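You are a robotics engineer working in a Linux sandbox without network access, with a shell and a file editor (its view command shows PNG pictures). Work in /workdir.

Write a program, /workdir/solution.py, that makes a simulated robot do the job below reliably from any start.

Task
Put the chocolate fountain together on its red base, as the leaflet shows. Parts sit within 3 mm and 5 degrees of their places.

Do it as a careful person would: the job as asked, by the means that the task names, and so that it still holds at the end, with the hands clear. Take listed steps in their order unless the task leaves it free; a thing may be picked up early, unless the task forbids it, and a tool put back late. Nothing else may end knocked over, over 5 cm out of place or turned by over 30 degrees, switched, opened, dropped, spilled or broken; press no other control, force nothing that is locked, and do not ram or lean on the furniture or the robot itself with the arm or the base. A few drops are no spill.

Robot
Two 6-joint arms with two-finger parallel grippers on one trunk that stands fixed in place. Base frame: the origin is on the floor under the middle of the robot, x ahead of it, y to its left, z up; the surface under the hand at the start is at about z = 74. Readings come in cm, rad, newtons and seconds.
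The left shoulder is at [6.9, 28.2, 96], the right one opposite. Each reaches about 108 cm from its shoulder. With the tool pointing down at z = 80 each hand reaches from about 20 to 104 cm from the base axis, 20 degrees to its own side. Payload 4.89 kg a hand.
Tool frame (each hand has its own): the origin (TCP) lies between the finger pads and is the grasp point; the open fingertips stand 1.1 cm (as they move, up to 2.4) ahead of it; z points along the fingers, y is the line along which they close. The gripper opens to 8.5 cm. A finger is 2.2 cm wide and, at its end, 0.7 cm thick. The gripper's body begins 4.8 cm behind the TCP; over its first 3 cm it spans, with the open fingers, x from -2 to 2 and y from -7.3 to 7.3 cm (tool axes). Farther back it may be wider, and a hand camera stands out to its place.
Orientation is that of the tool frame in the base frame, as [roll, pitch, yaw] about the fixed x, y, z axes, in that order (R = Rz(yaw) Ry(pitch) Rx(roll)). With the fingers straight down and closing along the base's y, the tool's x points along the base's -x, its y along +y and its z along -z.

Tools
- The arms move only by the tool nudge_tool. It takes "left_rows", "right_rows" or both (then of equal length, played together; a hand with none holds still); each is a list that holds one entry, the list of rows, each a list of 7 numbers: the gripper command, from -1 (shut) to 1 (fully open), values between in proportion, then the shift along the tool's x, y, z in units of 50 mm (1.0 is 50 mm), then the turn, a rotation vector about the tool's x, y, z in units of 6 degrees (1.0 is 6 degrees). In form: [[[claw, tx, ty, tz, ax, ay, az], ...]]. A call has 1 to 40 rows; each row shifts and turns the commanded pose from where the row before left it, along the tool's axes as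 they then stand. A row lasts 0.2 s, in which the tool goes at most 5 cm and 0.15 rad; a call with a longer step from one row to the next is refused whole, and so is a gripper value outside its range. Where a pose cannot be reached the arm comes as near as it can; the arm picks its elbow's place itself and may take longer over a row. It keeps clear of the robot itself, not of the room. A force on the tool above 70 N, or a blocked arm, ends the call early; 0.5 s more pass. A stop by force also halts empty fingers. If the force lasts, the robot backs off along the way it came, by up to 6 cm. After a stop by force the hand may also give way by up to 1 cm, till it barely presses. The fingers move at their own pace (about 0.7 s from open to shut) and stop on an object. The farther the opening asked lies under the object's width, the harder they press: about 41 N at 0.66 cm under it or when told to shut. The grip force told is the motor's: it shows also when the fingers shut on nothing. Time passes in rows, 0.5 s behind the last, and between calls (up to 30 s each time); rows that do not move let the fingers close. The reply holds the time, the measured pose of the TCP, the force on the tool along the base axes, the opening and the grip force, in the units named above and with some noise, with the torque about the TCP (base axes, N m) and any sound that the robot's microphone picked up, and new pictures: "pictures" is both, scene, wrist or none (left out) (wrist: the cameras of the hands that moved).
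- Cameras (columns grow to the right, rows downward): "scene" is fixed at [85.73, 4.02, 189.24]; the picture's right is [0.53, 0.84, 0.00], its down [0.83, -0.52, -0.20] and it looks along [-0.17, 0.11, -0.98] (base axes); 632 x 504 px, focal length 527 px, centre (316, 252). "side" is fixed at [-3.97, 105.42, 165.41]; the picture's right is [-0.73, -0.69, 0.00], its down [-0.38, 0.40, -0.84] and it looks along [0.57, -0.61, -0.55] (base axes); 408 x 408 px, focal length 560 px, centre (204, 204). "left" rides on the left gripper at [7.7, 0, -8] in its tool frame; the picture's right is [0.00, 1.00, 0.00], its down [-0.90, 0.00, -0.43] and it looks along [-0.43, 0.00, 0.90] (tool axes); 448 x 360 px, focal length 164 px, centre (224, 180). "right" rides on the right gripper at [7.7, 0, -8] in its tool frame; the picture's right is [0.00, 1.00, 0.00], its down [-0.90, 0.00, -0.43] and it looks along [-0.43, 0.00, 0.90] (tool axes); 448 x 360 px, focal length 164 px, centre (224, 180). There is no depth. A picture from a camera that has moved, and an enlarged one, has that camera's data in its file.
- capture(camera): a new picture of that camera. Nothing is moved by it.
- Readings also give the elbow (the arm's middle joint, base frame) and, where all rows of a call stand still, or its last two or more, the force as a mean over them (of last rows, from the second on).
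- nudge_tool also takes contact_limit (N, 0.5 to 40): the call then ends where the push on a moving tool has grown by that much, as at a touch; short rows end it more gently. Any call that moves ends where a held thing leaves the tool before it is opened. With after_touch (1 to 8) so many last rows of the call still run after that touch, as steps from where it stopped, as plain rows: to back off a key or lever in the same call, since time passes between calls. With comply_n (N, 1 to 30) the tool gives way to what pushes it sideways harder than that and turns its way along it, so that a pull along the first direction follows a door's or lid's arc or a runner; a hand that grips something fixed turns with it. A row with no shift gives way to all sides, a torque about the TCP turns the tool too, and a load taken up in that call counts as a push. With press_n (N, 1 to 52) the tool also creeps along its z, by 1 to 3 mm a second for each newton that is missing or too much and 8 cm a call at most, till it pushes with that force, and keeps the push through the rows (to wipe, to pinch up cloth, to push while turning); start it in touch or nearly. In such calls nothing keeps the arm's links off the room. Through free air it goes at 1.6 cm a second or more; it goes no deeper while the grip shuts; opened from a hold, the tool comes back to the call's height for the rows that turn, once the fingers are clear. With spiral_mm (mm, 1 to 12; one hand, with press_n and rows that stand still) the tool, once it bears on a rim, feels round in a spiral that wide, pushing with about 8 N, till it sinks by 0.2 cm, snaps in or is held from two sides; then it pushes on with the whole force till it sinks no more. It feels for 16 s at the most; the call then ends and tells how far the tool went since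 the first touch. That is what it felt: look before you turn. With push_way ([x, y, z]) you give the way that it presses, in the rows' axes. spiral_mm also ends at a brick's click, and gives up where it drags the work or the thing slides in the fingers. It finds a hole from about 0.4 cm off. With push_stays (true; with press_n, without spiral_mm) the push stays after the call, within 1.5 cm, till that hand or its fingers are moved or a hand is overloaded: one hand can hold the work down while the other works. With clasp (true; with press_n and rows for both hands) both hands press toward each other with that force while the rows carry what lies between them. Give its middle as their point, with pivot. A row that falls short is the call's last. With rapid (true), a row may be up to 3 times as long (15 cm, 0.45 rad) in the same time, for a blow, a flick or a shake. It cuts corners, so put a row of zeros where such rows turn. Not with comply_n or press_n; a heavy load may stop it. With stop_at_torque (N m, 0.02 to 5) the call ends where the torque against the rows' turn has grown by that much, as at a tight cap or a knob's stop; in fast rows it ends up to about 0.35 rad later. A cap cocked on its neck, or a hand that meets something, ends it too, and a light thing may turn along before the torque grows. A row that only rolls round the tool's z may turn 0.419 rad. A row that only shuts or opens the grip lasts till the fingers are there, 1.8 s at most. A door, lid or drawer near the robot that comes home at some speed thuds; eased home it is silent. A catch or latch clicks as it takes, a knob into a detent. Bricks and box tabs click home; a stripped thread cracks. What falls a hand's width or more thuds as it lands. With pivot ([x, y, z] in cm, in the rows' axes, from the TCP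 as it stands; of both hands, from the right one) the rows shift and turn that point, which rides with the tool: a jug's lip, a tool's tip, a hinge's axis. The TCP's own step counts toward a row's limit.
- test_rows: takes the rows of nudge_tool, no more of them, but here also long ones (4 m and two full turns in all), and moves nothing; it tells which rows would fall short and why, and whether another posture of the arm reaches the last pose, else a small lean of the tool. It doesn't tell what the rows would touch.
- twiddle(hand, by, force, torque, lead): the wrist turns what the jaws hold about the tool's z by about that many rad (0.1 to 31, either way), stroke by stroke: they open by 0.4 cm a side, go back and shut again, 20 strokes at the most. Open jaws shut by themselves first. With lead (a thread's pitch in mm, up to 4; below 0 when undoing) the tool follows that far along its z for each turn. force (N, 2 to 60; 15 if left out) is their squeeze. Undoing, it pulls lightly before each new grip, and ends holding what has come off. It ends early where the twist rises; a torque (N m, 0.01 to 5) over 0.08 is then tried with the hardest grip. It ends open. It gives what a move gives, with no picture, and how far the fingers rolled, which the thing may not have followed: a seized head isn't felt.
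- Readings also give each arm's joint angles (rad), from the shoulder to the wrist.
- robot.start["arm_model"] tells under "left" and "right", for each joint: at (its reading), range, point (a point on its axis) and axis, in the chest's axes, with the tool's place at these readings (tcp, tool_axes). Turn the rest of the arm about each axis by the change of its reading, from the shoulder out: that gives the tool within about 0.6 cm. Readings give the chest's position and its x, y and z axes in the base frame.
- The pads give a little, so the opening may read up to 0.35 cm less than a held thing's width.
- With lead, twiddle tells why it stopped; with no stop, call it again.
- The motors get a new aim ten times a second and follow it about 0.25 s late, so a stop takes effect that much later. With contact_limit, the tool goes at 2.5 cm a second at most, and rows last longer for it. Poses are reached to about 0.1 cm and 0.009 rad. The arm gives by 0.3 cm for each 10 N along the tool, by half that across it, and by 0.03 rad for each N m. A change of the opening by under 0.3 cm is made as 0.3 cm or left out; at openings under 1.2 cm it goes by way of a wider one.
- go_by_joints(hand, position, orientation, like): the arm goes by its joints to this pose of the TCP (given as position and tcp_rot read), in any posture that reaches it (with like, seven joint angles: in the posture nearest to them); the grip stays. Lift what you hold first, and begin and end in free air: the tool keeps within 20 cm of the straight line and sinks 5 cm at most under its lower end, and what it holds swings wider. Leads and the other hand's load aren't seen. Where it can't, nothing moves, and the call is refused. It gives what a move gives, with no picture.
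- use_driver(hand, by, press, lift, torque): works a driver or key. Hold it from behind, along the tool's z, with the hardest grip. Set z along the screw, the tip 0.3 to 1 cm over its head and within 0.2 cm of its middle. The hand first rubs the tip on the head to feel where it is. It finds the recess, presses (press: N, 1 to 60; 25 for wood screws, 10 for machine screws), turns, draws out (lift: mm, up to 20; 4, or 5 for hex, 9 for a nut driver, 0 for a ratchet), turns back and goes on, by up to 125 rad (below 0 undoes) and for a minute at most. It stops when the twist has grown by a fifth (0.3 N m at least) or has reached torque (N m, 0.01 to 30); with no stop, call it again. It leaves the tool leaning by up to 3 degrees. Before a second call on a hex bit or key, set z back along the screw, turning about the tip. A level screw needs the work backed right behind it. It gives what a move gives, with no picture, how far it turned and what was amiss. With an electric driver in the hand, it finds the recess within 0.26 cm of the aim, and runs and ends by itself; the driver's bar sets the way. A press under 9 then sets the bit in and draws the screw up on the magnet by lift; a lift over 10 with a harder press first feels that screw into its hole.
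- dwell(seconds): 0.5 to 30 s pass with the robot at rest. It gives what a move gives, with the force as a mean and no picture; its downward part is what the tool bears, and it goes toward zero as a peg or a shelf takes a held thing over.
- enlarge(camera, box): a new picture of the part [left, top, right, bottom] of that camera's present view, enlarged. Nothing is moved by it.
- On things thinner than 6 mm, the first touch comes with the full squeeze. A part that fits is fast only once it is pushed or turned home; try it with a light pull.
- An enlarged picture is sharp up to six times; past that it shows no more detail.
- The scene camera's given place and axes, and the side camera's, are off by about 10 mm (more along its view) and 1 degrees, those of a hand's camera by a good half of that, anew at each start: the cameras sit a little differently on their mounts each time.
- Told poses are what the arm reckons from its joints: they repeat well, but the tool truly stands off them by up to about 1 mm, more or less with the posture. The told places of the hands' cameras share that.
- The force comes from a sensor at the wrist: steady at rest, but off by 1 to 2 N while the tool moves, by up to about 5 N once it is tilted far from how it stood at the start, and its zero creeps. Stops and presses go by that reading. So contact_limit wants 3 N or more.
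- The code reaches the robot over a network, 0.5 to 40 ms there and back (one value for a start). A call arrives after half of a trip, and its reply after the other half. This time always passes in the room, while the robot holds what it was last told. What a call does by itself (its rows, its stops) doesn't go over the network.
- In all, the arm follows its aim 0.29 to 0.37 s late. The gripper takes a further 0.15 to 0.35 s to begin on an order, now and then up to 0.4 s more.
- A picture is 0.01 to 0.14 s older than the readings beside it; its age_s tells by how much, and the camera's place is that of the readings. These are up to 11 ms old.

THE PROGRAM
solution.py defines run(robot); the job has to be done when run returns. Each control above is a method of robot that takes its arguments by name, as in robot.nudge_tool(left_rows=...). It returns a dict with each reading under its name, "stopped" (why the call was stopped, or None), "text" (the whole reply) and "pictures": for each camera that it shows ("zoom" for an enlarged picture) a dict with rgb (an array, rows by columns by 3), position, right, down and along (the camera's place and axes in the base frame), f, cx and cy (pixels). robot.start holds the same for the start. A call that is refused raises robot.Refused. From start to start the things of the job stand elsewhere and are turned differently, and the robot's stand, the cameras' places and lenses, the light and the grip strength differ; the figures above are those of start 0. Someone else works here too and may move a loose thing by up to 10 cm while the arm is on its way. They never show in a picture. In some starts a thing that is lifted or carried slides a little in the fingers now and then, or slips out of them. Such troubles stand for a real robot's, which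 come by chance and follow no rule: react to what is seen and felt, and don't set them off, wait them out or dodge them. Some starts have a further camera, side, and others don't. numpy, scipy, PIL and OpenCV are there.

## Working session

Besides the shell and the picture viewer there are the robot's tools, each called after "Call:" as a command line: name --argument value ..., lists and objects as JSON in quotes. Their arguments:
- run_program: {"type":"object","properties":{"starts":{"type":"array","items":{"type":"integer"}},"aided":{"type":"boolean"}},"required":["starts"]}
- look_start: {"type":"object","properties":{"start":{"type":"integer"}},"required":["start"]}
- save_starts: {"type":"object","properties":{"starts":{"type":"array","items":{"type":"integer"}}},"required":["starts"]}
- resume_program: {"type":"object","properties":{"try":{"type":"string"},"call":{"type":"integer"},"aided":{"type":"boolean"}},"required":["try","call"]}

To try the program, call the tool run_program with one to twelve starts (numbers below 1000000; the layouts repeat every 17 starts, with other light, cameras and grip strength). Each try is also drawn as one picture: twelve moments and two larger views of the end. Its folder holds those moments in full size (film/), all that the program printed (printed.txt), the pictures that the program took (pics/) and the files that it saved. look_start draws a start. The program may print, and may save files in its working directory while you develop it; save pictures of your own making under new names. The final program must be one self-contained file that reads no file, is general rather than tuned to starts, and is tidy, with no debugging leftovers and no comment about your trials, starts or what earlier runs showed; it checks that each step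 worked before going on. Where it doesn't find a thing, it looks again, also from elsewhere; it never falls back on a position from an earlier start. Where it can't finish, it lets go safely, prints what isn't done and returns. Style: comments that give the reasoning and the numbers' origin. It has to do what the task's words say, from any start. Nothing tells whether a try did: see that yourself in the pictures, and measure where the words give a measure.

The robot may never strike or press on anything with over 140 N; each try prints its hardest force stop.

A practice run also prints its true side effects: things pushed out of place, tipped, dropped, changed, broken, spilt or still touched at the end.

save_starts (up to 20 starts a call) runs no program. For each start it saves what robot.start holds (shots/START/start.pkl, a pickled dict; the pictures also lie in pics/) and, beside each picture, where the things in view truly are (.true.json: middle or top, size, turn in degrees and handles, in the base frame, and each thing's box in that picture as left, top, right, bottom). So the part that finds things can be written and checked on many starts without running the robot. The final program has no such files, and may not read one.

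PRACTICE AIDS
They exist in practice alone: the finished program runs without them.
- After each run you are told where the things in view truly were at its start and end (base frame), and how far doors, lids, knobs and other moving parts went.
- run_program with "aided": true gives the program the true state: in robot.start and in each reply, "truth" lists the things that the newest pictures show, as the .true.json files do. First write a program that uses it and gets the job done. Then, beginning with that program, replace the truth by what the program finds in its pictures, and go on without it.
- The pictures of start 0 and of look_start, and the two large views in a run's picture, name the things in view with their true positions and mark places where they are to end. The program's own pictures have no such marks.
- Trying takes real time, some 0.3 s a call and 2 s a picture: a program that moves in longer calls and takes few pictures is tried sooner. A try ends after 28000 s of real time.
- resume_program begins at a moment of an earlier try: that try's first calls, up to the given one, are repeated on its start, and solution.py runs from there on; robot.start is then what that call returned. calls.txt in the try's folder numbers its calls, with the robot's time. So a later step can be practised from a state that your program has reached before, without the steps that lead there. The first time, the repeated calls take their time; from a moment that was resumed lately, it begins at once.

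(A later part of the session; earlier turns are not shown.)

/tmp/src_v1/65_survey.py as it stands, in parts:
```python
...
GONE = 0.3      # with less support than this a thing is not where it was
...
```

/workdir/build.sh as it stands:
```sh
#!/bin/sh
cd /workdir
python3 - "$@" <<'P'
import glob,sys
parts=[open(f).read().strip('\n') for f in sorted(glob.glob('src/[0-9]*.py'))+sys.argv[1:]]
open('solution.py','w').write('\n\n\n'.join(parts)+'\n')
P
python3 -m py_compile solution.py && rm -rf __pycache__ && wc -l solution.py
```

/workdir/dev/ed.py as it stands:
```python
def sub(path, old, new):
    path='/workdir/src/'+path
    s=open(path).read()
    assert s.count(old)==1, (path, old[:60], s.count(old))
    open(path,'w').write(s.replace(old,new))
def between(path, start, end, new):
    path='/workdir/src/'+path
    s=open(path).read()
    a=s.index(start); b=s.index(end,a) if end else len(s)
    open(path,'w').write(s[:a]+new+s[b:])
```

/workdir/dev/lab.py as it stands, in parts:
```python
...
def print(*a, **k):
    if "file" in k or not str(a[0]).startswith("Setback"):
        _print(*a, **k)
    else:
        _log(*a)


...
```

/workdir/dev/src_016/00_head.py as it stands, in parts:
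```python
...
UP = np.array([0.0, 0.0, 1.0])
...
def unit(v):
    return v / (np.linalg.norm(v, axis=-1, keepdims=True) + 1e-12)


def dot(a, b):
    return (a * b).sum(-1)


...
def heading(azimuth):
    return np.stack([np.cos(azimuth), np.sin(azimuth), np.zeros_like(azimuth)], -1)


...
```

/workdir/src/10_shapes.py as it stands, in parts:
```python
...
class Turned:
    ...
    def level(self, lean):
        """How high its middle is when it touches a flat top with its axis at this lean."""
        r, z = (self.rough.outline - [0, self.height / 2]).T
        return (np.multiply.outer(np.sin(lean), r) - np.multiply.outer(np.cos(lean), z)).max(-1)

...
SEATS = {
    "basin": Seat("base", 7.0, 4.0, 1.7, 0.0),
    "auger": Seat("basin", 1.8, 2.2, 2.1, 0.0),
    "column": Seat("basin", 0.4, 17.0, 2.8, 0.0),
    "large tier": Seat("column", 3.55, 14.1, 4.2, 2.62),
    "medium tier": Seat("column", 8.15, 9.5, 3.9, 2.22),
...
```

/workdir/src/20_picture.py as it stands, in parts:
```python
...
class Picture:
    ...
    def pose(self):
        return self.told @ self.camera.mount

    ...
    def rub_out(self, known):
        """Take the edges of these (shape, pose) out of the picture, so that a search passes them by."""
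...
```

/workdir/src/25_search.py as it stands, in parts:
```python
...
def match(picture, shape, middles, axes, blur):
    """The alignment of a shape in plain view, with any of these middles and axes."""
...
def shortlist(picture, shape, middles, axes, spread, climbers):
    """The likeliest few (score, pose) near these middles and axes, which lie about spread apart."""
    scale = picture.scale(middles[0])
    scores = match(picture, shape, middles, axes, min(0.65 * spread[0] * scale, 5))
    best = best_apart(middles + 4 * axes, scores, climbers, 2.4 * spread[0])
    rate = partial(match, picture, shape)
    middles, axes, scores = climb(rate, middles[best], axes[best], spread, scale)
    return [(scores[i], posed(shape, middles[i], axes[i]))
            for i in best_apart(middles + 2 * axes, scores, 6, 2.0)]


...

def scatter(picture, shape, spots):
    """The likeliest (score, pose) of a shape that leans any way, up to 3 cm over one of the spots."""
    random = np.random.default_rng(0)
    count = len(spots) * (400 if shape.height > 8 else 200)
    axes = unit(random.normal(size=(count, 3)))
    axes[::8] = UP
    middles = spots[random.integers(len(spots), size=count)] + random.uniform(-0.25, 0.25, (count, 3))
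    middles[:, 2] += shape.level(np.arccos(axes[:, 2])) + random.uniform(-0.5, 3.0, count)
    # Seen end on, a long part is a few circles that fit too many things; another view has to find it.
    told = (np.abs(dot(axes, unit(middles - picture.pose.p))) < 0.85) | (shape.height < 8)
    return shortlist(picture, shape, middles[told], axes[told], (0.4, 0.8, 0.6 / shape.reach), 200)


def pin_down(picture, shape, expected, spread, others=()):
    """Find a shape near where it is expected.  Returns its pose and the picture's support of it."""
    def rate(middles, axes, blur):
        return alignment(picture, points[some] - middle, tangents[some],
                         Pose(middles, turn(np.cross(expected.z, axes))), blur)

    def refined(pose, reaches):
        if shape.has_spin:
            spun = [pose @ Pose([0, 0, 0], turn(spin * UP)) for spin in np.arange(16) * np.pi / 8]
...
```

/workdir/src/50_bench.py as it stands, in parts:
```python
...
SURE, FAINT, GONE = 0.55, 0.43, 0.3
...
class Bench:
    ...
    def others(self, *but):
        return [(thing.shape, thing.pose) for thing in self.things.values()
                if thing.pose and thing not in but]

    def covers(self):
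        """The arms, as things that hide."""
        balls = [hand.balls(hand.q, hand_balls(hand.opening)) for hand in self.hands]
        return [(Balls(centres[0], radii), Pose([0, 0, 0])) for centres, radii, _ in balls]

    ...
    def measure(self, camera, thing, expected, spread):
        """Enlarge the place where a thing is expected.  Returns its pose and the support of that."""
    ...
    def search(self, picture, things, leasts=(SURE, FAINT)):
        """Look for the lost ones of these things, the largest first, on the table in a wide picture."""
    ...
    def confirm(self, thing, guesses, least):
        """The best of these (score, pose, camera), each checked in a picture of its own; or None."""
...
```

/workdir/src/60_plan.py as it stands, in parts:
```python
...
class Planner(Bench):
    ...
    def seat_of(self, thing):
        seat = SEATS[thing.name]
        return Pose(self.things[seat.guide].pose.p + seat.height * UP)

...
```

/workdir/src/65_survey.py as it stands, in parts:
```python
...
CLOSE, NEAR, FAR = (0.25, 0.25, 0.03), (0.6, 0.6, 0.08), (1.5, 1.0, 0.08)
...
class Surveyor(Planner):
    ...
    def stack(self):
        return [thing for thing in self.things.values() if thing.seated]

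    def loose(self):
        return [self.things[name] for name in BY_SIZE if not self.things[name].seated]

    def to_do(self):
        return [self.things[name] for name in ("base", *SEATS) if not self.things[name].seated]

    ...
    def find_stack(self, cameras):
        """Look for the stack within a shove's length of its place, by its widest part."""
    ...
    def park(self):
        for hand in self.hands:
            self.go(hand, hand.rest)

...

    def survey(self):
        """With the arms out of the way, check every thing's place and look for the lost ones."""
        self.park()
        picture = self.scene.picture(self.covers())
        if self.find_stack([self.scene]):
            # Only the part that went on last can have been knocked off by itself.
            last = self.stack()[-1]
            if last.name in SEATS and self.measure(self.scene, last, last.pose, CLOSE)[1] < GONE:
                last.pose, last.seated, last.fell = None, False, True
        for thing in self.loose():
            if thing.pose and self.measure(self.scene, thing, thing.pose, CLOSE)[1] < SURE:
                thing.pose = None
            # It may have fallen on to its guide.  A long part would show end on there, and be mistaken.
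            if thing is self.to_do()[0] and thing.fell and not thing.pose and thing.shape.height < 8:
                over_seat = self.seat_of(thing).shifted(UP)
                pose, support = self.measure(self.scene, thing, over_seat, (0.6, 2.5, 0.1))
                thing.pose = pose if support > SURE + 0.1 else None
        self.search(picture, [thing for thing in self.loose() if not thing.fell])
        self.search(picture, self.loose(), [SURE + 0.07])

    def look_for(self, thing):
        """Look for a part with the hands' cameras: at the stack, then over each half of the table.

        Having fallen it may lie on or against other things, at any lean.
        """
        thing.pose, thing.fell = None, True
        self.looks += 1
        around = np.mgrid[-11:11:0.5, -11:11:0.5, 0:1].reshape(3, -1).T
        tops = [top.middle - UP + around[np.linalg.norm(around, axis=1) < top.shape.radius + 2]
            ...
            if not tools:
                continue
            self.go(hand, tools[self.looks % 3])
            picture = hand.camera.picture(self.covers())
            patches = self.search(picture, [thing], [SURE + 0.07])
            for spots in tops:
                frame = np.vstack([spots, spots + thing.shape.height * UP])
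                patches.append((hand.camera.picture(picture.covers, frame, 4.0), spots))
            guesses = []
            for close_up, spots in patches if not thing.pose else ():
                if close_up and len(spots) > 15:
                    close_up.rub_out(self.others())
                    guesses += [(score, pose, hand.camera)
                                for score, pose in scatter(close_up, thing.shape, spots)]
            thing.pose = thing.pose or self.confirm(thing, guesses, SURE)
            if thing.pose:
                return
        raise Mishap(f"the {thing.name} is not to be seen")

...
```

```bash
cd /workdir/dev; python3 - <<'P'
from ed import *
between('25_search.py','def scatter(','def pin_down(','''def tumbled(picture, shape, middles, axes):
    """The likeliest (score, pose) near these middles and axes, which are drawn at random."""
    # Seen end on, a long part is a few circles that fit too many things; another view has to find it.
    told = (np.abs(dot(axes, unit(middles - picture.pose.p))) < 0.85) | (shape.height < 8)
    return shortlist(picture, shape, middles[told], axes[told], (0.4, 0.8, 0.6 / shape.reach), 200)


def scatter(picture, shape, spots):
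    """The likeliest (score, pose) of a shape that leans any way, up to 3 cm over one of the spots."""
    random = np.random.default_rng(0)
    count = len(spots) * (400 if shape.height > 8 else 200)
    axes = unit(random.normal(size=(count, 3)))
    axes[::8] = UP
    middles = spots[random.integers(len(spots), size=count)] + random.uniform(-0.25, 0.25, (count, 3))
    middles[:, 2] += shape.level(np.arccos(axes[:, 2])) + random.uniform(-0.5, 3.0, count)
    return tumbled(picture, shape, middles, axes)


''')
between('65_survey.py','    def survey(self):','    def look_for(','''    def threaded(self, camera, thing):
        """Guesses for a part that has fallen on to its guide: all the way, or caught askew."""
        random, count = np.random.default_rng(0), 60000
        leans = random.uniform(0, 1, (count, 1)) ** 2       # up to 45 degrees, mostly small ones
        axes = unit(UP + leans * heading(random.uniform(0, 2 * np.pi, count)))
        feet = random.uniform([-1.5, -1.5, -0.5], [1.5, 1.5, SEATS[thing.name].free], (count, 3))
        middles = self.seat_of(thing).p + feet + axes * thing.shape.height / 2
        picture = camera.picture(self.covers(), middles[:300], thing.shape.radius + 2)
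        if picture is None:
            return []
        picture.rub_out(self.others())
        return [(score, pose, camera) for score, pose in tumbled(picture, thing.shape, middles, axes)]

    def survey(self):
        """With the arms out of the way, check every thing's place and look for the lost ones."""
        self.park()
        picture = self.scene.picture(self.covers())
        in_view = self.find_stack([self.scene])
        for thing in self.loose():
            if thing.pose and self.measure(self.scene, thing, thing.pose, CLOSE)[1] < SURE:
                thing.pose = None
            if thing is self.to_do()[0] and thing.fell and not thing.pose:
                thing.pose = self.confirm(thing, self.threaded(self.scene, thing)[:3], SURE + 0.1)
        # Only the part that went on last can have been knocked off by itself.
        last = self.stack()[-1]
        if in_view and last.name in SEATS and self.measure(self.scene, last, last.pose, CLOSE)[1] < GONE:
            last.pose, last.seated, last.fell = None, False, True
        self.search(picture, [thing for thing in self.loose() if not thing.fell])
        self.search(picture, self.loose(), [SURE + 0.07])

''')
sub('65_survey.py','''            guesses = []
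            for close_up, spots in patches if not thing.pose else ():
''','''            guesses = self.threaded(hand.camera, thing)[:2] if tops and not thing.pose else []
            for close_up, spots in patches if not thing.pose else ():
''')
sub('25_search.py','''    scale = picture.scale(middles[0])
    scores = match(''','''    if not len(middles):
        return []
    scale = picture.scale(middles[0])
    scores = match(''')
P
cd ..; python3 dev/resume.py 020_start152 248 | tail -1
```

```text
[(0, 'w'), (106, 'w'), (124, 'r'), (138, 'w'), (173, 'w'), (189, 'r'), (204, 'w'), (233, 'w'), (248, 'r'), (268, 'w'), (321, 'r'), (341, 'w'), (404, 'r'), (424, 'w'), (478, 'r'), (498, 'w'), (547, 'r'), (567, 'w'), (630, 'w'), (683, 'r'), (696, 'w'), (750, 'r'), (763, 'w'), (829, 'r'), (842, 'w'), (905, 'r'), (918, 'w'), (972, 'r'), (985, 'w')]
```

Call:
resume_program --try "020_start152" --call 248 --aided true

```text
start 152: the program ran to its end; ended at 760 s after 199 calls; force stops 0; side effects: none; picture: runs/021_start152/film.png
truly, at the start (base frame, cm): fountain base middle [76.5, 10.0, 80.5], turned -90.0 degrees; fountain basin middle [78.5, -11.5, 76.6], turned -90.0 degrees; spiral auger middle [69.0, -25.0, 83.4], turned -90.0 degrees; fountain column middle [86.1, -25.8, 83.8], turned -7.0 degrees; large fountain tier middle [82.4, 25.9, 77.2], turned -90.0 degrees; medium fountain tier middle [70.5, 43.5, 77.0], turned -90.0 degrees; small fountain tier middle [57.7, 24.8, 76.4], turned 110.0 degrees; fountain crown middle [81.1, 47.8, 76.7], turned 162.0 degrees; blue fountain board middle [76.5, 10.0, 75.8], turned -90.0 degrees
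truly, at the end (base frame, cm): fountain base middle [76.5, 10.0, 80.5], turned -90.0 degrees; fountain basin middle [76.5, 10.0, 83.6], turned -75.0 degrees; spiral auger middle [76.5, 10.1, 91.6], turned -82.0 degrees; fountain column middle [76.6, 10.0, 91.2], turned 38.0 degrees; large fountain tier middle [76.6, 10.0, 88.2], turned -90.0 degrees; medium fountain tier middle [76.6, 10.0, 92.6], turned -120.0 degrees; small fountain tier middle [76.6, 10.1, 96.7], turned -178.0 degrees; fountain crown middle [76.6, 10.0, 100.6], turned 106.0 degrees
Setback: the crown slipped out of the fingers.
The fountain is put together.
```

```bash
cd /workdir; head -62 runs/021_start152/log.txt | cut -c1-190 | grep -v "tier s=\|crown s="
```

```text
[ 408.8 c248] RECOVER
[ 408.8 c248] SURVEY
[ 408.8 c248] PARK
[ 415.5 c249]    right 26 rows  at [ 30.25 -62.12 112.29] off [ 2.5 -1.2  2.9]mm rot [-4.68  0.01  5.4 ] F [ 0.1  0.3 -0.1] open 5.00  
[ 415.5 c250] FIND_STACK 
[ 415.5 c252]   m001 scene basin s=0.77 n=789 sp=0.5 mid=[76.5  10.06 83.58] d=[-0.21  0.07  0.03] ax=[ -0.2   -0.19 100.  ] ERR [ 0.    0.06 -0.02] tilt 0
[ 415.5 c257]   m005 scene column s=0.93 n=415 sp=0.5 mid=[ 74.98   4.33 102.83] d=[ 0.08 -0.05 -0.24] ax=[-14.05 -60.89  78.07] ERR [-0.12  0.03 -0.07] tilt 39
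[ 415.5 c258]   m006 scene column s=0.92 n=414 sp=0.5 mid=[ 75.04   4.31 102.7 ] d=[-0.88  0.27  2.15] ax=[-13.97 -61.05  77.96] ERR [-0.06  0.01 -0.2 ] tilt 39
[ 415.5 c259]   m007 scene column s=0.92 n=415 sp=0.5 mid=[ 74.94   4.34 102.94] d=[ 0.84 -0.27 -2.07] ax=[-14.11 -60.74  78.18] ERR [-0.16  0.04  0.04] tilt 39
[ 415.5 c261]   m009 scene auger s=0.38 n=78 sp=0.25 mid=[76.51  9.94 91.62] d=[ 0.01 -0.13  0.02] ax=[ 1.43  0.37 99.99] ERR [0.11 0.54 0.02] tilt 5
[ 415.5 c261] PLAN column
[ 415.5 c261]   plan: left -50 4.22 None cpu 4.5
[ 415.5 c261] FETCH left column 
[ 439.6 c262]    left 25 rows  at [ 75.4    5.75 113.24] off [0.89 0.37 0.42]mm rot [-1.65  2.99  2.48] F [0.2 0.1 0.5] open 5.25  
[ 439.6 c262] CHECK_NEIGHBOURS left  column
[ 443.1 c265]    left 5 rows  at [ 75.36   5.75 112.6 ] off [0.49 0.37 1.1 ]mm rot [-1.65  2.99  2.48] F [-0.1  0.2  0.3] open 5.25  
[ 444.4 c266]    left 1 rows  at [ 75.37   5.76 112.5 ] off [0.59 0.47 0.1 ]mm rot [-1.65  2.99  2.48] F [-0.2  0.4  0.6] open 6.25  
[ 444.4 c267]   m012 left column s=0.93 n=161 sp=0.6 mid=[ 75.13   4.49 102.82] d=[ 0.14  0.16 -0.01] ax=[-13.8  -60.48  78.44] ERR [ 0.03  0.19 -0.08] tilt 39
[ 444.4 c268]   m013 left column s=0.86 n=165 sp=0.5 mid=[ 75.13   4.49 102.8 ] d=[ 0.   -0.   -0.01] ax=[-13.8  -60.38  78.51] ERR [ 0.03  0.19 -0.1 ] tilt 39
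[ 444.4 c269]   m014 left column s=0.36 n=146 sp=0.5 mid=[ 75.24   5.06 101.64] d=[ 0.11  0.57 -1.18] ax=[  0.48  57.38 -81.9 ] ERR [ 0.14  0.76 -1.26] tilt 39
[ 448.5 c270]    left 5 rows  at [ 75.39   5.38 107.01] off [0.57 0.21 0.23]mm rot [-3.14  5.34  0.03] F [-0.1  0.4  0.8] open 6.25  
[ 448.5 c271]   m015 left column s=0.86 n=153 sp=0.25 mid=[ 75.13   4.51 102.8 ] d=[0.   0.02 0.  ] ax=[-13.78 -60.55  78.38] ERR [ 0.03  0.21 -0.1 ] tilt 39
[ 450.4 c272]    left 3 rows  at [ 75.35   5.27 106.24] off [ 0.35 -0.28  0.45]mm rot [-5.23  5.37 -0.3 ] F [-0.1  0.2  0.3] open 6.25  
[ 452.7 c273]    left 8 rows {'contact_limit': 8.0} at [ 75.32   5.08 103.57] off [0.68 0.48 0.62]mm rot [-5.23  5.37 -0.3 ] F [-0.2  0.   1. ] open 6.25  
[ 454.9 c274]    left 1 rows  at [ 75.32   5.08 103.58] off [0.68 0.48 0.72]mm rot [-5.67  3.46  0.11] F [-0.2 -0.5  0.7] open 4.28  
[ 457.2 c275]    left 8 rows  at [ 75.3    5.05 108.93] off [ 0.48  0.18 -0.25]mm rot [-5.23  5.37 -0.3 ] F [-0.4 -0.2 -1.6] open 4.28  miss [   1.95    2.49 -188.54]
[ 457.2 c276]   m016 left column s=0.84 n=126 sp=0.25 mid=[ 75.16   4.48 108.18] d=[0.05 0.   0.02] ax=[-13.89 -60.26  78.59] ERR [ 0.06  0.18 -0.12] tilt 39
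[ 457.2 c276] SEAT left 
[ 462.4 c277]    left 11 rows  at [ 76.85  23.03 111.25] off [1.29 0.71 0.17]mm rot [ 2.38 -1.7   1.13] F [-0.5 -0.5 -1.2] open 4.25  miss [  -1.45 -120.92 -198.14]
[ 462.4 c278]   m017 left basin s=0.89 n=525 sp=0.3 mid=[76.59 10.17 83.5 ] d=[ 0.08  0.11 -0.05] ax=[  0.03   0.02 100.  ] ERR [ 0.09  0.17 -0.1 ] tilt 0
[ 462.4 c278] LINE_UP left 19.0
[ 462.4 c279]   m018 left column s=0.80 n=123 sp=0.25 mid=[ 76.61  22.1  111.07] d=[-0.03 -0.03  0.06] ax=[  0.05  -0.35 100.  ] ERR [ 0.01  0.2  -0.13] tilt 1
[ 462.4 c280]   m019 left basin s=0.88 n=539 sp=0.15 mid=[76.59 10.17 83.5 ] d=[ 0.   -0.   -0.05] ax=[  0.03   0.03 100.  ] ERR [ 0.09  0.17 -0.1 ] tilt 0
[ 467.8 c281]    left 10 rows  at [ 76.83  11.15 111.17] off [1.27 1.23 0.1 ]mm rot [-1.8   1.22 -0.64] F [-0.5 -0.3 -0.6] open 4.25  miss [   0.3    -0.16 -197.99]
[ 467.8 c282]   m020 left column s=0.86 n=121 sp=0.25 mid=[ 76.57  10.21 111.01] d=[-0.02 -0.    0.01] ax=[  0.18   0.03 100.  ] ERR [ 0.07  0.21 -0.09] tilt 0
[ 467.8 c283]   m021 left basin s=0.98 n=205 sp=0.15 mid=[76.59 10.17 83.51] d=[-0.    0.01 -0.04] ax=[ -0.03  -0.   100.  ] ERR [ 0.09  0.17 -0.09] tilt 0
[ 470.8 c284]    left 3 rows  at [ 76.9   11.08 110.33] off [ 1.61  0.92 -0.19]mm rot [-1.8   1.22 -0.64] F [-0.7 -0.3 -0.5] open 4.25  miss [  -0.34    0.31 -189.71]
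[ 478.0 c285]    left 32 rows {'contact_limit': 4.0} at [76.82 10.89 95.43] off [ 1.14 -1.29 -0.48]mm rot [-1.8   1.22 -0.64] F [ 0.  -0.2 -0.5] open 4.25  miss [  0.46   2.21 -40.71]
[ 478.0 c285] LINE_UP left 3.3
[ 478.0 c286]   m022 left column s=0.87 n=121 sp=0.25 mid=[76.55  9.96 95.22] d=[-0.01  0.01 -0.06] ax=[  0.31  -0.48 100.  ] ERR [ 0.05  0.16 -0.18] tilt 0
[ 478.0 c287]   m023 left basin s=0.87 n=248 sp=0.15 mid=[76.59 10.19 83.48] d=[-0.01  0.01 -0.07] ax=[ -0.05  -0.03 100.  ] ERR [ 0.09  0.19 -0.12] tilt 0
[ 480.6 c288]    left 3 rows  at [76.87 11.09 94.76] off [ 1.03 -1.08 -0.02]mm rot [-1.8   1.22 -0.64] F [-0.4 -0.6 -0.8] open 4.25  miss [  0.11  -0.2  -33.46]
[ 480.6 c288] SLIDE_ON left
[ 482.1 c289]    left 4 rows  at [76.84 11.08 93.89] off [ 0.62 -0.98  0.24]mm rot [-1.8   1.22 -0.64] F [-0.8 -0.2 -0.6] open 4.25  miss [  0.41  -0.1  -24.76]
[ 484.2 c290]    left 7 rows {'contact_limit': 8.0} at [76.87 11.14 91.74] off [ 0.92 -0.38 -0.5 ]mm rot [-1.8   1.22 -0.64] F [-0.3 -0.6 -0.6] open 4.25  miss [ 0.11 -0.7  -3.26]
[ 486.1 c291]    STOPPED stopped in row 6 (left hand): the force on the tool changed by as much as was asked; the commanded pose now lies on the row's line, as far along as the tool got
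[ 486.1 c291]    left 9 rows {'contact_limit': 4.0} at [76.89 11.11 91.24] off [ 1.12 -0.68  6.5 ]mm rot [-3.89  1.04  0.13] F [-0.7 -0.7  1.3] open 4.25 stopped in row 6 (left ha miss [-0.1
[ 487.6 c292]    left 1 rows  at [76.89 11.11 91.24] off [0. 0. 0.]mm rot [0. 0. 0.] F [-0.5 -0.6  0.6] open 6.28  
[ 489.3 c293]    left 5 rows  at [77.09 11.96 93.02] off [ 0.04  0.18 -0.28]mm rot [0. 0. 0.] F [-0.4 -0.3  0.3] open 6.28  
[ 491.2 c294]    left 6 rows  at [77.77 14.82 99.41] off [-0.01 -0.34  0.33]mm rot [0. 0. 0.] F [ 0.2 -0.9  0.8] open 6.28  
[ 491.2 c295]   m024 left column s=0.82 n=189 sp=0.25 mid=[76.6  10.21 91.07] d=[-0.02  0.03  0.04] ax=[ -0.35   0.21 100.  ] ERR [ 0.    0.21 -0.13] tilt 0
[ 491.2 c295] PLAN large tier
[ 491.2 c295]   plan: left 50 5.2 None cpu 1.2
[ 491.2 c295] FETCH left large tier 
[ 500.0 c296]    left 27 rows  at [83.66 30.29 96.89] off [-0.26 -0.88 -0.13]mm rot [-0.83  1.72  1.11] F [-0.9 -0.7  0.9] open 6.28  
[ 500.0 c296] CHECK_NEIGHBOURS left  large tier
```

```bash
cd /workdir; ./build.sh dev/debug.py
```

```text
2172 solution.py
```

Call:
run_program --starts '[200,201,202,203,204,205,206,207,208,209,210,211]'

```text
start 200: the program ran to its end; ended at 481 s after 280 calls; force stops 0; side effects: none; picture: runs/022_start200/film.png
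truly, at the start (base frame, cm): fountain base middle [72.2, 4.0, 80.5], turned 87.0 degrees; fountain basin middle [78.5, -16.5, 76.6], turned -90.0 degrees; spiral auger middle [69.0, -30.0, 83.4], turned -90.0 degrees; fountain column middle [83.1, -34.6, 83.8], turned 97.0 degrees; large fountain tier middle [82.0, 25.0, 77.2], turned -90.0 degrees; medium fountain tier middle [70.5, 38.5, 77.0], turned -90.0 degrees; small fountain tier middle [65.0, 19.3, 76.8], turned -68.0 degrees; fountain crown middle [80.4, 44.7, 76.7], turned 5.0 degrees; blue fountain board middle [76.5, 5.0, 75.8], turned -90.0 degrees; fountain leaflet middle [104.2, 36.4, 87.3], turned -90.0 degrees
truly, at the end (base frame, cm): fountain base middle [72.2, 4.0, 80.5], turned 87.0 degrees; fountain basin middle [72.2, 4.0, 83.6], turned -60.0 degrees; spiral auger middle [72.3, 4.0, 91.6], turned -63.0 degrees; fountain column middle [72.3, 4.0, 91.2], turned 68.0 degrees; large fountain tier middle [72.2, 4.0, 88.2], turned -105.0 degrees; medium fountain tier middle [72.3, 4.0, 92.6], turned -106.0 degrees; small fountain tier middle [72.3, 4.0, 96.7], turned -68.0 degrees; fountain crown middle [72.3, 4.0, 100.6], turned -10.0 degrees
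The fountain is put together.

start 201: the program ran to its end; ended at 599 s after 361 calls; force stops 0; side effects: none; picture: runs/022_start201/film.png
truly, at the start (base frame, cm): fountain base middle [69.8, 11.1, 80.5], turned 9.0 degrees; fountain basin middle [70.8, -10.0, 76.6], turned -5.0 degrees; spiral auger middle [59.0, -25.0, 83.4], turned -90.0 degrees; fountain column middle [78.4, -44.8, 76.3], turned 176.0 degrees; large fountain tier middle [72.0, 30.0, 77.2], turned -90.0 degrees; medium fountain tier middle [61.5, 47.0, 77.0], turned -32.0 degrees; small fountain tier middle [53.0, 27.4, 76.8], turned 167.0 degrees; fountain crown middle [77.9, 42.0, 76.7], turned -119.0 degrees; fountain leaflet middle [93.0, 39.0, 87.3], turned -90.0 degrees; blue fountain board middle [66.5, 10.0, 75.8], turned -90.0 degrees
truly, at the end (base frame, cm): fountain base middle [69.8, 11.1, 80.5], turned 9.0 degrees; fountain basin middle [69.8, 11.1, 83.6], turned 15.0 degrees; spiral auger middle [69.8, 11.1, 91.6], turned -57.0 degrees; fountain column middle [69.8, 11.1, 91.2], turned 30.0 degrees; large fountain tier middle [69.8, 11.1, 88.2], turned -86.0 degrees; medium fountain tier middle [69.8, 11.1, 92.6], turned -67.0 degrees; small fountain tier middle [69.8, 11.1, 96.7], turned 155.0 degrees; fountain crown middle [69.8, 11.1, 100.6], turned -175.0 degrees
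Setback: the basin slipped out of the fingers.
Setback: the crown slipped out of the fingers.
The fountain is put together.

start 202: the program ran to its end; ended at 687 s after 406 calls; force stops 0; side effects: none; picture: runs/022_start202/film.png
truly, at the start (base frame, cm): fountain base middle [69.9, 12.6, 80.5], turned -116.0 degrees; fountain basin middle [67.9, -10.5, 76.6], turned -91.0 degrees; spiral auger middle [58.1, -23.9, 83.4], turned -91.0 degrees; fountain column middle [95.3, -23.0, 76.2], turned 89.0 degrees; large fountain tier middle [72.0, 30.9, 77.2], turned -91.0 degrees; medium fountain tier middle [60.7, 44.6, 77.0], turned -91.0 degrees; small fountain tier middle [55.1, 30.1, 76.8], turned -178.0 degrees; fountain crown middle [72.6, 46.0, 76.7], turned -56.0 degrees; blue fountain board middle [66.2, 11.0, 75.8], turned -91.0 degrees
truly, at the end (base frame, cm): fountain base middle [69.9, 12.6, 80.5], turned -116.0 degrees; fountain basin middle [69.9, 12.6, 83.6], turned -76.0 degrees; spiral auger middle [69.9, 12.6, 91.6], turned -68.0 degrees; fountain column middle [69.9, 12.5, 91.2], turned -4.0 degrees; large fountain tier middle [70.0, 12.6, 88.2], turned -87.0 degrees; medium fountain tier middle [70.0, 12.6, 92.6], turned -124.0 degrees; small fountain tier middle [70.0, 12.6, 96.7], turned 174.0 degrees; fountain crown middle [70.0, 12.5, 100.6], turned -86.0 degrees
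Setback: the column slipped out of the fingers.
Setback: the large tier slipped out of the fingers.
Setback: the small tier slipped out of the fingers.
The fountain is put together.

start 203: the program ran to its end; ended at 580 s after 361 calls; force stops 0; side effects: none; picture: runs/022_start203/film.png
truly, at the start (base frame, cm): fountain base middle [76.5, 10.0, 80.5], turned -90.0 degrees; fountain basin middle [78.5, -11.5, 76.6], turned -90.0 degrees; spiral auger middle [69.0, -25.0, 83.4], turned -90.0 degrees; fountain column middle [86.1, -25.8, 83.8], turned -7.0 degrees; large fountain tier middle [82.4, 25.9, 77.2], turned -90.0 degrees; medium fountain tier middle [70.5, 43.5, 77.0], turned -90.0 degrees; small fountain tier middle [57.7, 24.8, 76.4], turned 110.0 degrees; fountain crown middle [81.1, 47.8, 76.7], turned 162.0 degrees; blue fountain board middle [76.5, 10.0, 75.8], turned -90.0 degrees; fountain leaflet middle [104.3, 38.1, 87.3], turned -90.0 degrees
truly, at the end (base frame, cm): fountain base middle [76.5, 10.0, 80.5], turned -90.0 degrees; fountain basin middle [76.5, 10.0, 83.6], turned -75.0 degrees; spiral auger middle [76.5, 10.0, 91.6], turned -79.0 degrees; fountain column middle [76.5, 10.0, 91.2], turned 23.0 degrees; large fountain tier middle [76.6, 10.0, 88.2], turned -89.0 degrees; medium fountain tier middle [76.6, 10.0, 92.6], turned -121.0 degrees; small fountain tier middle [76.5, 10.1, 96.7], turned -178.0 degrees; fountain crown middle [76.5, 10.0, 100.6], turned 147.0 degrees
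Setback: the large tier slipped out of the fingers.
Setback: the large tier slipped out of the fingers.
The fountain is put together.

start 204: the program ran to its end; ended at 557 s after 334 calls; force stops 0; side effects: none; picture: runs/022_start204/film.png
truly, at the start (base frame, cm): fountain base middle [71.5, 10.0, 80.5], turned -90.0 degrees; fountain basin middle [73.5, -11.5, 76.6], turned -90.0 degrees; spiral auger middle [64.0, -25.0, 83.4], turned -90.0 degrees; fountain column middle [79.5, -28.5, 83.8], turned 165.0 degrees; large fountain tier middle [77.0, 30.0, 77.2], turned -90.0 degrees; medium fountain tier middle [65.5, 43.5, 77.0], turned -90.0 degrees; small fountain tier middle [56.0, 26.4, 76.8], turned -171.0 degrees; fountain crown middle [78.5, 51.7, 76.7], turned -131.0 degrees; blue fountain board middle [71.5, 10.0, 75.8], turned -90.0 degrees; fountain leaflet middle [98.4, 40.9, 87.3], turned -90.0 degrees
truly, at the end (base frame, cm): fountain base middle [71.5, 10.0, 80.5], turned -90.0 degrees; fountain basin middle [71.5, 10.0, 83.6], turned 120.0 degrees; spiral auger middle [71.4, 10.0, 91.6], turned -108.0 degrees; fountain column middle [71.5, 10.0, 91.2], turned -165.0 degrees; large fountain tier middle [71.4, 10.0, 88.2], turned -90.0 degrees; medium fountain tier middle [71.4, 10.0, 92.6], turned -105.0 degrees; small fountain tier middle [71.5, 10.0, 96.7], turned -107.0 degrees; fountain crown middle [71.5, 10.0, 100.6], turned -148.0 degrees
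Setback: the column slipped out of the fingers.
Setback: the left hand does not see the small tier.
The fountain is put together.

start 205: the program ran to its end; ended at 487 s after 288 calls; force stops 0; side effects: none; picture: runs/022_start205/film.png
truly, at the start (base frame, cm): fountain base middle [64.6, 12.7, 80.5], turned 87.0 degrees; fountain basin middle [61.1, -8.5, 76.6], turned 180.0 degrees; spiral auger middle [56.8, -25.1, 83.4], turned -91.0 degrees; fountain column middle [77.0, -11.9, 83.8], turned -155.0 degrees; large fountain tier middle [70.8, 29.6, 77.2], turned -91.0 degrees; medium fountain tier middle [60.7, 48.2, 77.0], turned -117.0 degrees; small fountain tier middle [48.7, 30.7, 76.6], turned 110.0 degrees; fountain crown middle [76.3, 53.0, 76.3], turned 78.0 degrees; blue fountain board middle [64.9, 9.7, 75.8], turned -91.0 degrees
truly, at the end (base frame, cm): fountain base middle [64.6, 12.7, 80.5], turned 87.0 degrees; fountain basin middle [64.6, 12.7, 83.6], turned -166.0 degrees; spiral auger middle [64.6, 12.7, 91.6], turned -67.0 degrees; fountain column middle [64.6, 12.7, 91.2], turned -137.0 degrees; large fountain tier middle [64.5, 12.7, 88.2], turned -91.0 degrees; medium fountain tier middle [64.6, 12.6, 92.6], turned -148.0 degrees; small fountain tier middle [64.6, 12.7, 96.7], turned 154.0 degrees; fountain crown middle [64.6, 12.7, 100.6], turned 33.0 degrees
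The fountain is put together.

start 206: the program ran to its end; ended at 479 s after 288 calls; force stops 0; side effects: none; picture: runs/022_start206/film.png
truly, at the start (base frame, cm): fountain base middle [68.5, 3.3, 80.5], turned -178.0 degrees; fountain basin middle [63.5, -16.5, 76.6], turned -90.0 degrees; spiral auger middle [54.0, -30.0, 83.4], turned -90.0 degrees; fountain column middle [59.6, -51.1, 76.3], turned 5.0 degrees; large fountain tier middle [65.6, 22.8, 77.2], turned -175.0 degrees; medium fountain tier middle [55.5, 45.7, 77.0], turned -118.0 degrees; small fountain tier middle [49.9, 25.8, 76.8], turned 89.0 degrees; fountain crown middle [72.7, 45.9, 76.7], turned 62.0 degrees; fountain leaflet middle [89.4, 36.1, 87.3], turned -90.0 degrees; blue fountain board middle [61.5, 5.0, 75.8], turned -90.0 degrees
truly, at the end (base frame, cm): fountain base middle [68.5, 3.3, 80.5], turned -178.0 degrees; fountain basin middle [68.5, 3.3, 83.6], turned -165.0 degrees; spiral auger middle [68.5, 3.3, 91.6], turned -67.0 degrees; fountain column middle [68.5, 3.3, 91.2], turned 138.0 degrees; large fountain tier middle [68.5, 3.3, 88.2], turned -160.0 degrees; medium fountain tier middle [68.5, 3.3, 92.6], turned -147.0 degrees; small fountain tier middle [68.5, 3.3, 96.7], turned 88.0 degrees; fountain crown middle [68.5, 3.2, 100.6], turned 31.0 degrees
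The fountain is put together.

start 207: the program ran to its end; ended at 487 s after 289 calls; force stops 0; side effects: none; picture: runs/022_start207/film.png
truly, at the start (base frame, cm): fountain base middle [66.6, 16.4, 80.5], turned 38.0 degrees; fountain basin middle [68.0, -6.2, 76.6], turned -91.0 degrees; spiral auger middle [58.3, -19.6, 83.4], turned -91.0 degrees; fountain column middle [88.7, -39.0, 76.3], turned 23.0 degrees; large fountain tier middle [71.9, 35.3, 77.2], turned -91.0 degrees; medium fountain tier middle [60.6, 48.9, 77.0], turned -91.0 degrees; small fountain tier middle [59.0, 37.1, 76.8], turned -176.0 degrees; fountain crown middle [77.8, 59.7, 75.7], turned -48.0 degrees; fountain leaflet middle [94.3, 45.5, 87.3], turned -90.0 degrees; blue fountain board middle [66.2, 15.3, 75.8], turned -91.0 degrees
truly, at the end (base frame, cm): fountain base middle [66.6, 16.4, 80.5], turned 38.0 degrees; fountain basin middle [66.7, 16.4, 83.6], turned -76.0 degrees; spiral auger middle [66.6, 16.4, 91.6], turned -67.0 degrees; fountain column middle [66.7, 16.4, 91.2], turned 116.0 degrees; large fountain tier middle [66.7, 16.4, 88.2], turned -91.0 degrees; medium fountain tier middle [66.8, 16.3, 92.6], turned -121.0 degrees; small fountain tier middle [66.7, 16.4, 96.7], turned -176.0 degrees; fountain crown middle [66.7, 16.4, 100.6], turned -78.0 degrees
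The fountain is put together.

start 208: the program ran to its end; ended at 481 s after 277 calls; force stops 0; side effects: none; picture: runs/022_start208/film.png
truly, at the start (base frame, cm): fountain base middle [73.0, 9.6, 80.5], turned 74.0 degrees; fountain basin middle [73.7, -12.8, 76.6], turned -90.0 degrees; spiral auger middle [64.2, -26.3, 83.4], turned -90.0 degrees; fountain column middle [74.6, -28.4, 83.8], turned 28.0 degrees; large fountain tier middle [77.1, 28.7, 77.2], turned -90.0 degrees; medium fountain tier middle [66.6, 51.2, 77.0], turned -62.0 degrees; small fountain tier middle [54.9, 22.8, 76.6], turned -27.0 degrees; fountain crown middle [82.1, 43.3, 76.7], turned 83.0 degrees; blue fountain board middle [71.6, 8.7, 75.8], turned -90.0 degrees; fountain leaflet middle [98.0, 39.0, 87.3], turned -90.0 degrees
truly, at the end (base frame, cm): fountain base middle [73.0, 9.6, 80.5], turned 74.0 degrees; fountain basin middle [73.1, 9.6, 83.6], turned 135.0 degrees; spiral auger middle [73.0, 9.6, 91.6], turned -129.0 degrees; fountain column middle [73.0, 9.5, 91.2], turned 45.0 degrees; large fountain tier middle [73.1, 9.5, 88.2], turned -105.0 degrees; medium fountain tier middle [73.0, 9.5, 92.6], turned -92.0 degrees; small fountain tier middle [73.0, 9.5, 96.7], turned 34.0 degrees; fountain crown middle [73.0, 9.5, 100.6], turned 69.0 degrees
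The fountain is put together.

start 209: the program ran to its end; ended at 527 s after 298 calls; force stops 0; side effects: none; picture: runs/022_start209/film.png
truly, at the start (base frame, cm): fountain base middle [66.5, 10.0, 80.5], turned -90.0 degrees; fountain basin middle [64.0, -9.7, 76.6], turned 80.0 degrees; spiral auger middle [59.0, -25.0, 83.4], turned -90.0 degrees; fountain column middle [95.9, -26.1, 76.2], turned -95.0 degrees; large fountain tier middle [72.0, 30.0, 77.2], turned -90.0 degrees; medium fountain tier middle [63.5, 48.0, 77.0], turned 83.0 degrees; small fountain tier middle [50.2, 21.8, 76.6], turned -147.0 degrees; fountain crown middle [77.6, 53.7, 76.3], turned 104.0 degrees; fountain leaflet middle [93.0, 39.0, 87.3], turned -90.0 degrees; blue fountain board middle [66.5, 10.0, 75.8], turned -90.0 degrees
truly, at the end (base frame, cm): fountain base middle [66.5, 10.0, 80.5], turned -90.0 degrees; fountain basin middle [66.5, 10.0, 83.6], turned 95.0 degrees; spiral auger middle [66.5, 10.0, 91.6], turned -68.0 degrees; fountain column middle [66.5, 10.0, 91.2], turned 1.0 degrees; large fountain tier middle [66.5, 10.0, 88.2], turned -104.0 degrees; medium fountain tier middle [66.5, 10.0, 92.6], turned 53.0 degrees; small fountain tier middle [66.4, 10.0, 96.7], turned -127.0 degrees; fountain crown middle [66.5, 10.0, 100.6], turned 59.0 degrees
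The fountain is put together.

start 210: the program ran to its end; ended at 462 s after 277 calls; force stops 0; side effects: none; picture: runs/022_start210/film.png
truly, at the start (base frame, cm): fountain base middle [68.3, 0.5, 80.5], turned -179.0 degrees; fountain basin middle [63.5, -21.5, 76.6], turned -90.0 degrees; spiral auger middle [54.0, -35.0, 83.4], turned -90.0 degrees; fountain column middle [61.7, -37.4, 83.8], turned -139.0 degrees; large fountain tier middle [67.0, 20.0, 77.2], turned -90.0 degrees; medium fountain tier middle [55.5, 33.5, 77.0], turned -90.0 degrees; small fountain tier middle [47.4, 21.8, 76.8], turned 105.0 degrees; fountain crown middle [66.4, 41.0, 76.7], turned -62.0 degrees; fountain leaflet middle [87.8, 30.2, 87.3], turned -90.0 degrees; blue fountain board middle [61.5, 0.0, 75.8], turned -90.0 degrees
truly, at the end (base frame, cm): fountain base middle [68.3, 0.5, 80.5], turned -179.0 degrees; fountain basin middle [68.4, 0.6, 83.6], turned 180.0 degrees; spiral auger middle [68.3, 0.5, 91.6], turned -55.0 degrees; fountain column middle [68.4, 0.6, 91.2], turned -109.0 degrees; large fountain tier middle [68.4, 0.6, 88.2], turned -90.0 degrees; medium fountain tier middle [68.4, 0.6, 92.6], turned -105.0 degrees; small fountain tier middle [68.4, 0.6, 96.7], turned 106.0 degrees; fountain crown middle [68.3, 0.7, 100.6], turned -75.0 degrees
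The fountain is put together.

start 211: the program ran to its end; ended at 567 s after 354 calls; force stops 0; side effects: none; picture: runs/022_start211/film.png
truly, at the start (base frame, cm): fountain base middle [78.0, 3.9, 80.5], turned -15.0 degrees; fountain basin middle [75.0, -16.1, 76.6], turned -92.0 degrees; spiral auger middle [65.0, -29.2, 83.4], turned -92.0 degrees; fountain column middle [74.1, -32.3, 83.8], turned -155.0 degrees; large fountain tier middle [77.9, 22.5, 77.2], turned -94.0 degrees; medium fountain tier middle [71.4, 44.2, 77.0], turned -26.0 degrees; small fountain tier middle [56.4, 28.9, 76.4], turned 165.0 degrees; fountain crown middle [84.7, 43.5, 76.7], turned -75.0 degrees; blue fountain board middle [73.7, 5.5, 75.8], turned -92.0 degrees; fountain leaflet middle [103.3, 38.0, 87.3], turned -93.0 degrees
truly, at the end (base frame, cm): fountain base middle [78.0, 3.9, 80.5], turned -15.0 degrees; fountain basin middle [78.0, 4.0, 83.6], turned -121.0 degrees; spiral auger middle [78.0, 3.9, 91.6], turned -119.0 degrees; fountain column middle [78.0, 4.0, 91.2], turned -136.0 degrees; large fountain tier middle [78.1, 4.0, 88.2], turned -85.0 degrees; medium fountain tier middle [78.1, 4.0, 92.6], turned -41.0 degrees; small fountain tier middle [78.0, 4.0, 96.7], turned 58.0 degrees; fountain crown middle [78.1, 4.0, 100.6], turned -90.0 degrees
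Setback: the small tier slipped out of the fingers.
Setback: the small tier slipped out of the fingers.
The fountain is put together.
```

```bash
cd /workdir; cat > dev/margins.py <<'P'
import re,glob,sys,collections,numpy as np
S=collections.defaultdict(list);F=[]
for run in sys.argv[1:]:
  for f in sorted(glob.glob(f'/workdir/runs/{run}*/log.txt')):
    ph='';rows=0;name=f.split('/')[-2]
    for l in open(f):
        m=re.match(r'\[.*?c(\d+)\] ([A-Z_]{4,})',l)
        if m:
            if ph=='SLIDE_ON' and rows>7: print('retry',name,m[1],rows)
            if m[2] not in('PARK',): ph=m[2];rows=0
        if ' rows ' in l:
            rows+=1
            ff=np.array(re.search(r' F \[(.*?)\]',l)[1].split(),float);F.append((np.linalg.norm(ff),name,l[:16],ph))
        m=re.search(r'(m\d+) (\w+) (.*) s=([\d.]+) n=(\d+) sp=([\d.]+)',l)
        if m: S[ph,m[2]=='scene',m[3]].append((float(m[4]),name[-3:],m[1]))
for k,v in sorted(S.items()):
    v.sort()
    if v[0][0]<.58: print(k,len(v),[f'{a:.2f}:{b}{c}' for a,b,c in v[:5] if a<.58])
print([(round(a,1),b,c,d) for a,b,c,d in sorted(F)[-5:]])
P
python3 dev/margins.py 022; python3 - <<'P'
import cv2
a=cv2.imread('/workdir/runs/022_start202/film.png');cv2.imwrite('/workdir/pics/a.png',a)
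P
```

```text
('CHECK_NEIGHBOURS', False, 'basin') 41 ['0.53:201m065']
('CHECK_NEIGHBOURS', False, 'column') 57 ['0.27:202m082', '0.32:204m083']
('CHECK_NEIGHBOURS', False, 'crown') 45 ['0.50:201m141']
('CHECK_NEIGHBOURS', False, 'large tier') 50 ['0.21:202m125', '0.21:203m103', '0.23:203m123']
('CHECK_NEIGHBOURS', False, 'small tier') 61 ['0.00:204m118', '0.07:204m119', '0.51:211m116']
('FETCH', False, 'column') 8 ['0.41:202m089']
('FIND_STACK', True, 'basin') 41 ['0.09:201m061', '0.13:201m060', '0.16:201m050', '0.18:201m049', '0.20:201m051']
('FIND_STACK', True, 'column') 34 ['0.00:202m077', '0.01:202m075', '0.03:204m070', '0.04:202m078', '0.05:202m079']
('FIND_STACK', True, 'crown') 40 ['0.06:201m138', '0.34:201m132', '0.36:201m133', '0.44:201m136']
('FIND_STACK', True, 'large tier') 42 ['0.03:203m118', '0.16:203m088', '0.19:203m086', '0.19:203m096', '0.19:203m107']
('FIND_STACK', True, 'small tier') 48 ['0.00:204m121', '0.00:211m113', '0.00:211m129', '0.18:202m158', '0.23:211m130']
[(np.float64(5.2), '022_start210', '[ 427.6 c254]   ', 'CHECK_NEIGHBOURS'), (np.float64(5.3), '022_start207', '[ 459.1 c266]   ', 'SEAT'), (np.float64(5.4), '022_start207', '[ 467.6 c274]   ', 'LINE_UP'), (np.float64(5.6), '022_start207', '[ 133.1 c85]    ', 'SEAT'), (np.float64(5.8), '022_start207', '[ 452.2 c264]   ', 'CHECK_NEIGHBOURS')]
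```

View /workdir/pics/a.png

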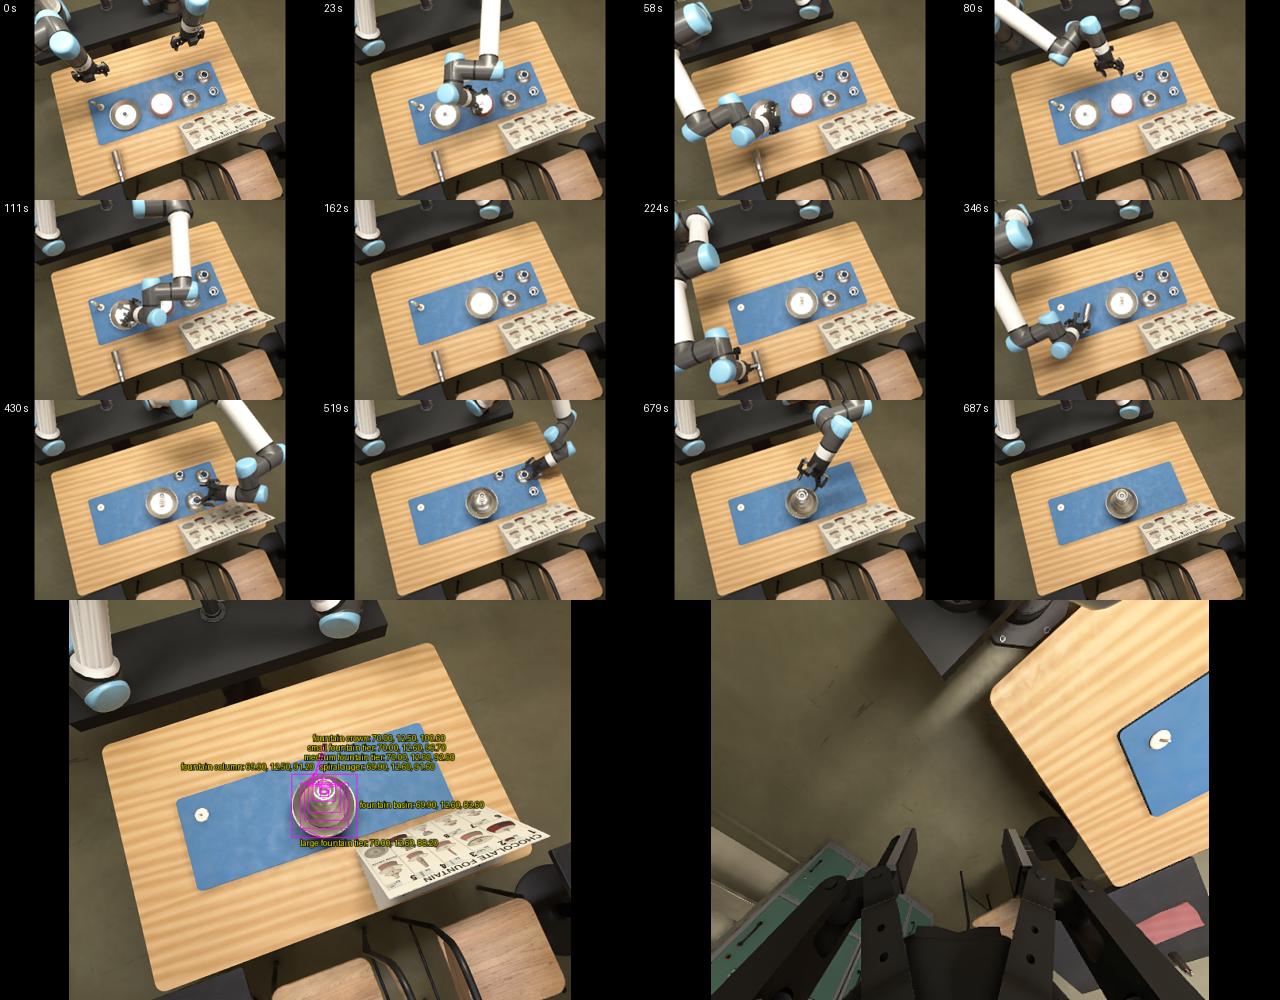

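```bash
cd /workdir && cat build.sh && ./build.sh && wc -l solution.py && awk '{ if (length($0) > 104) print FILENAME": "FNR": "length($0) }' solution.py; grep -n -i -E "debug|truth|trial|start [0-9]|earlier run|pickle|open\(|imwrite|np\.save|np\.load|TODO|XXX" solution.py | head -30; python3 -m pyflakes solution.py 2>/dev/null | head
```

```text
#!/bin/sh
cd /workdir
python3 - "$@" <<'P'
import glob,sys
parts=[open(f).read().strip('\n') for f in sorted(glob.glob('src/[0-9]*.py'))+sys.argv[1:]]
open('solution.py','w').write('\n\n\n'.join(parts)+'\n')
P
python3 -m py_compile solution.py && rm -rf __pycache__ && wc -l solution.py
1997 solution.py
1997 solution.py
solution.py: 1571: 105
```

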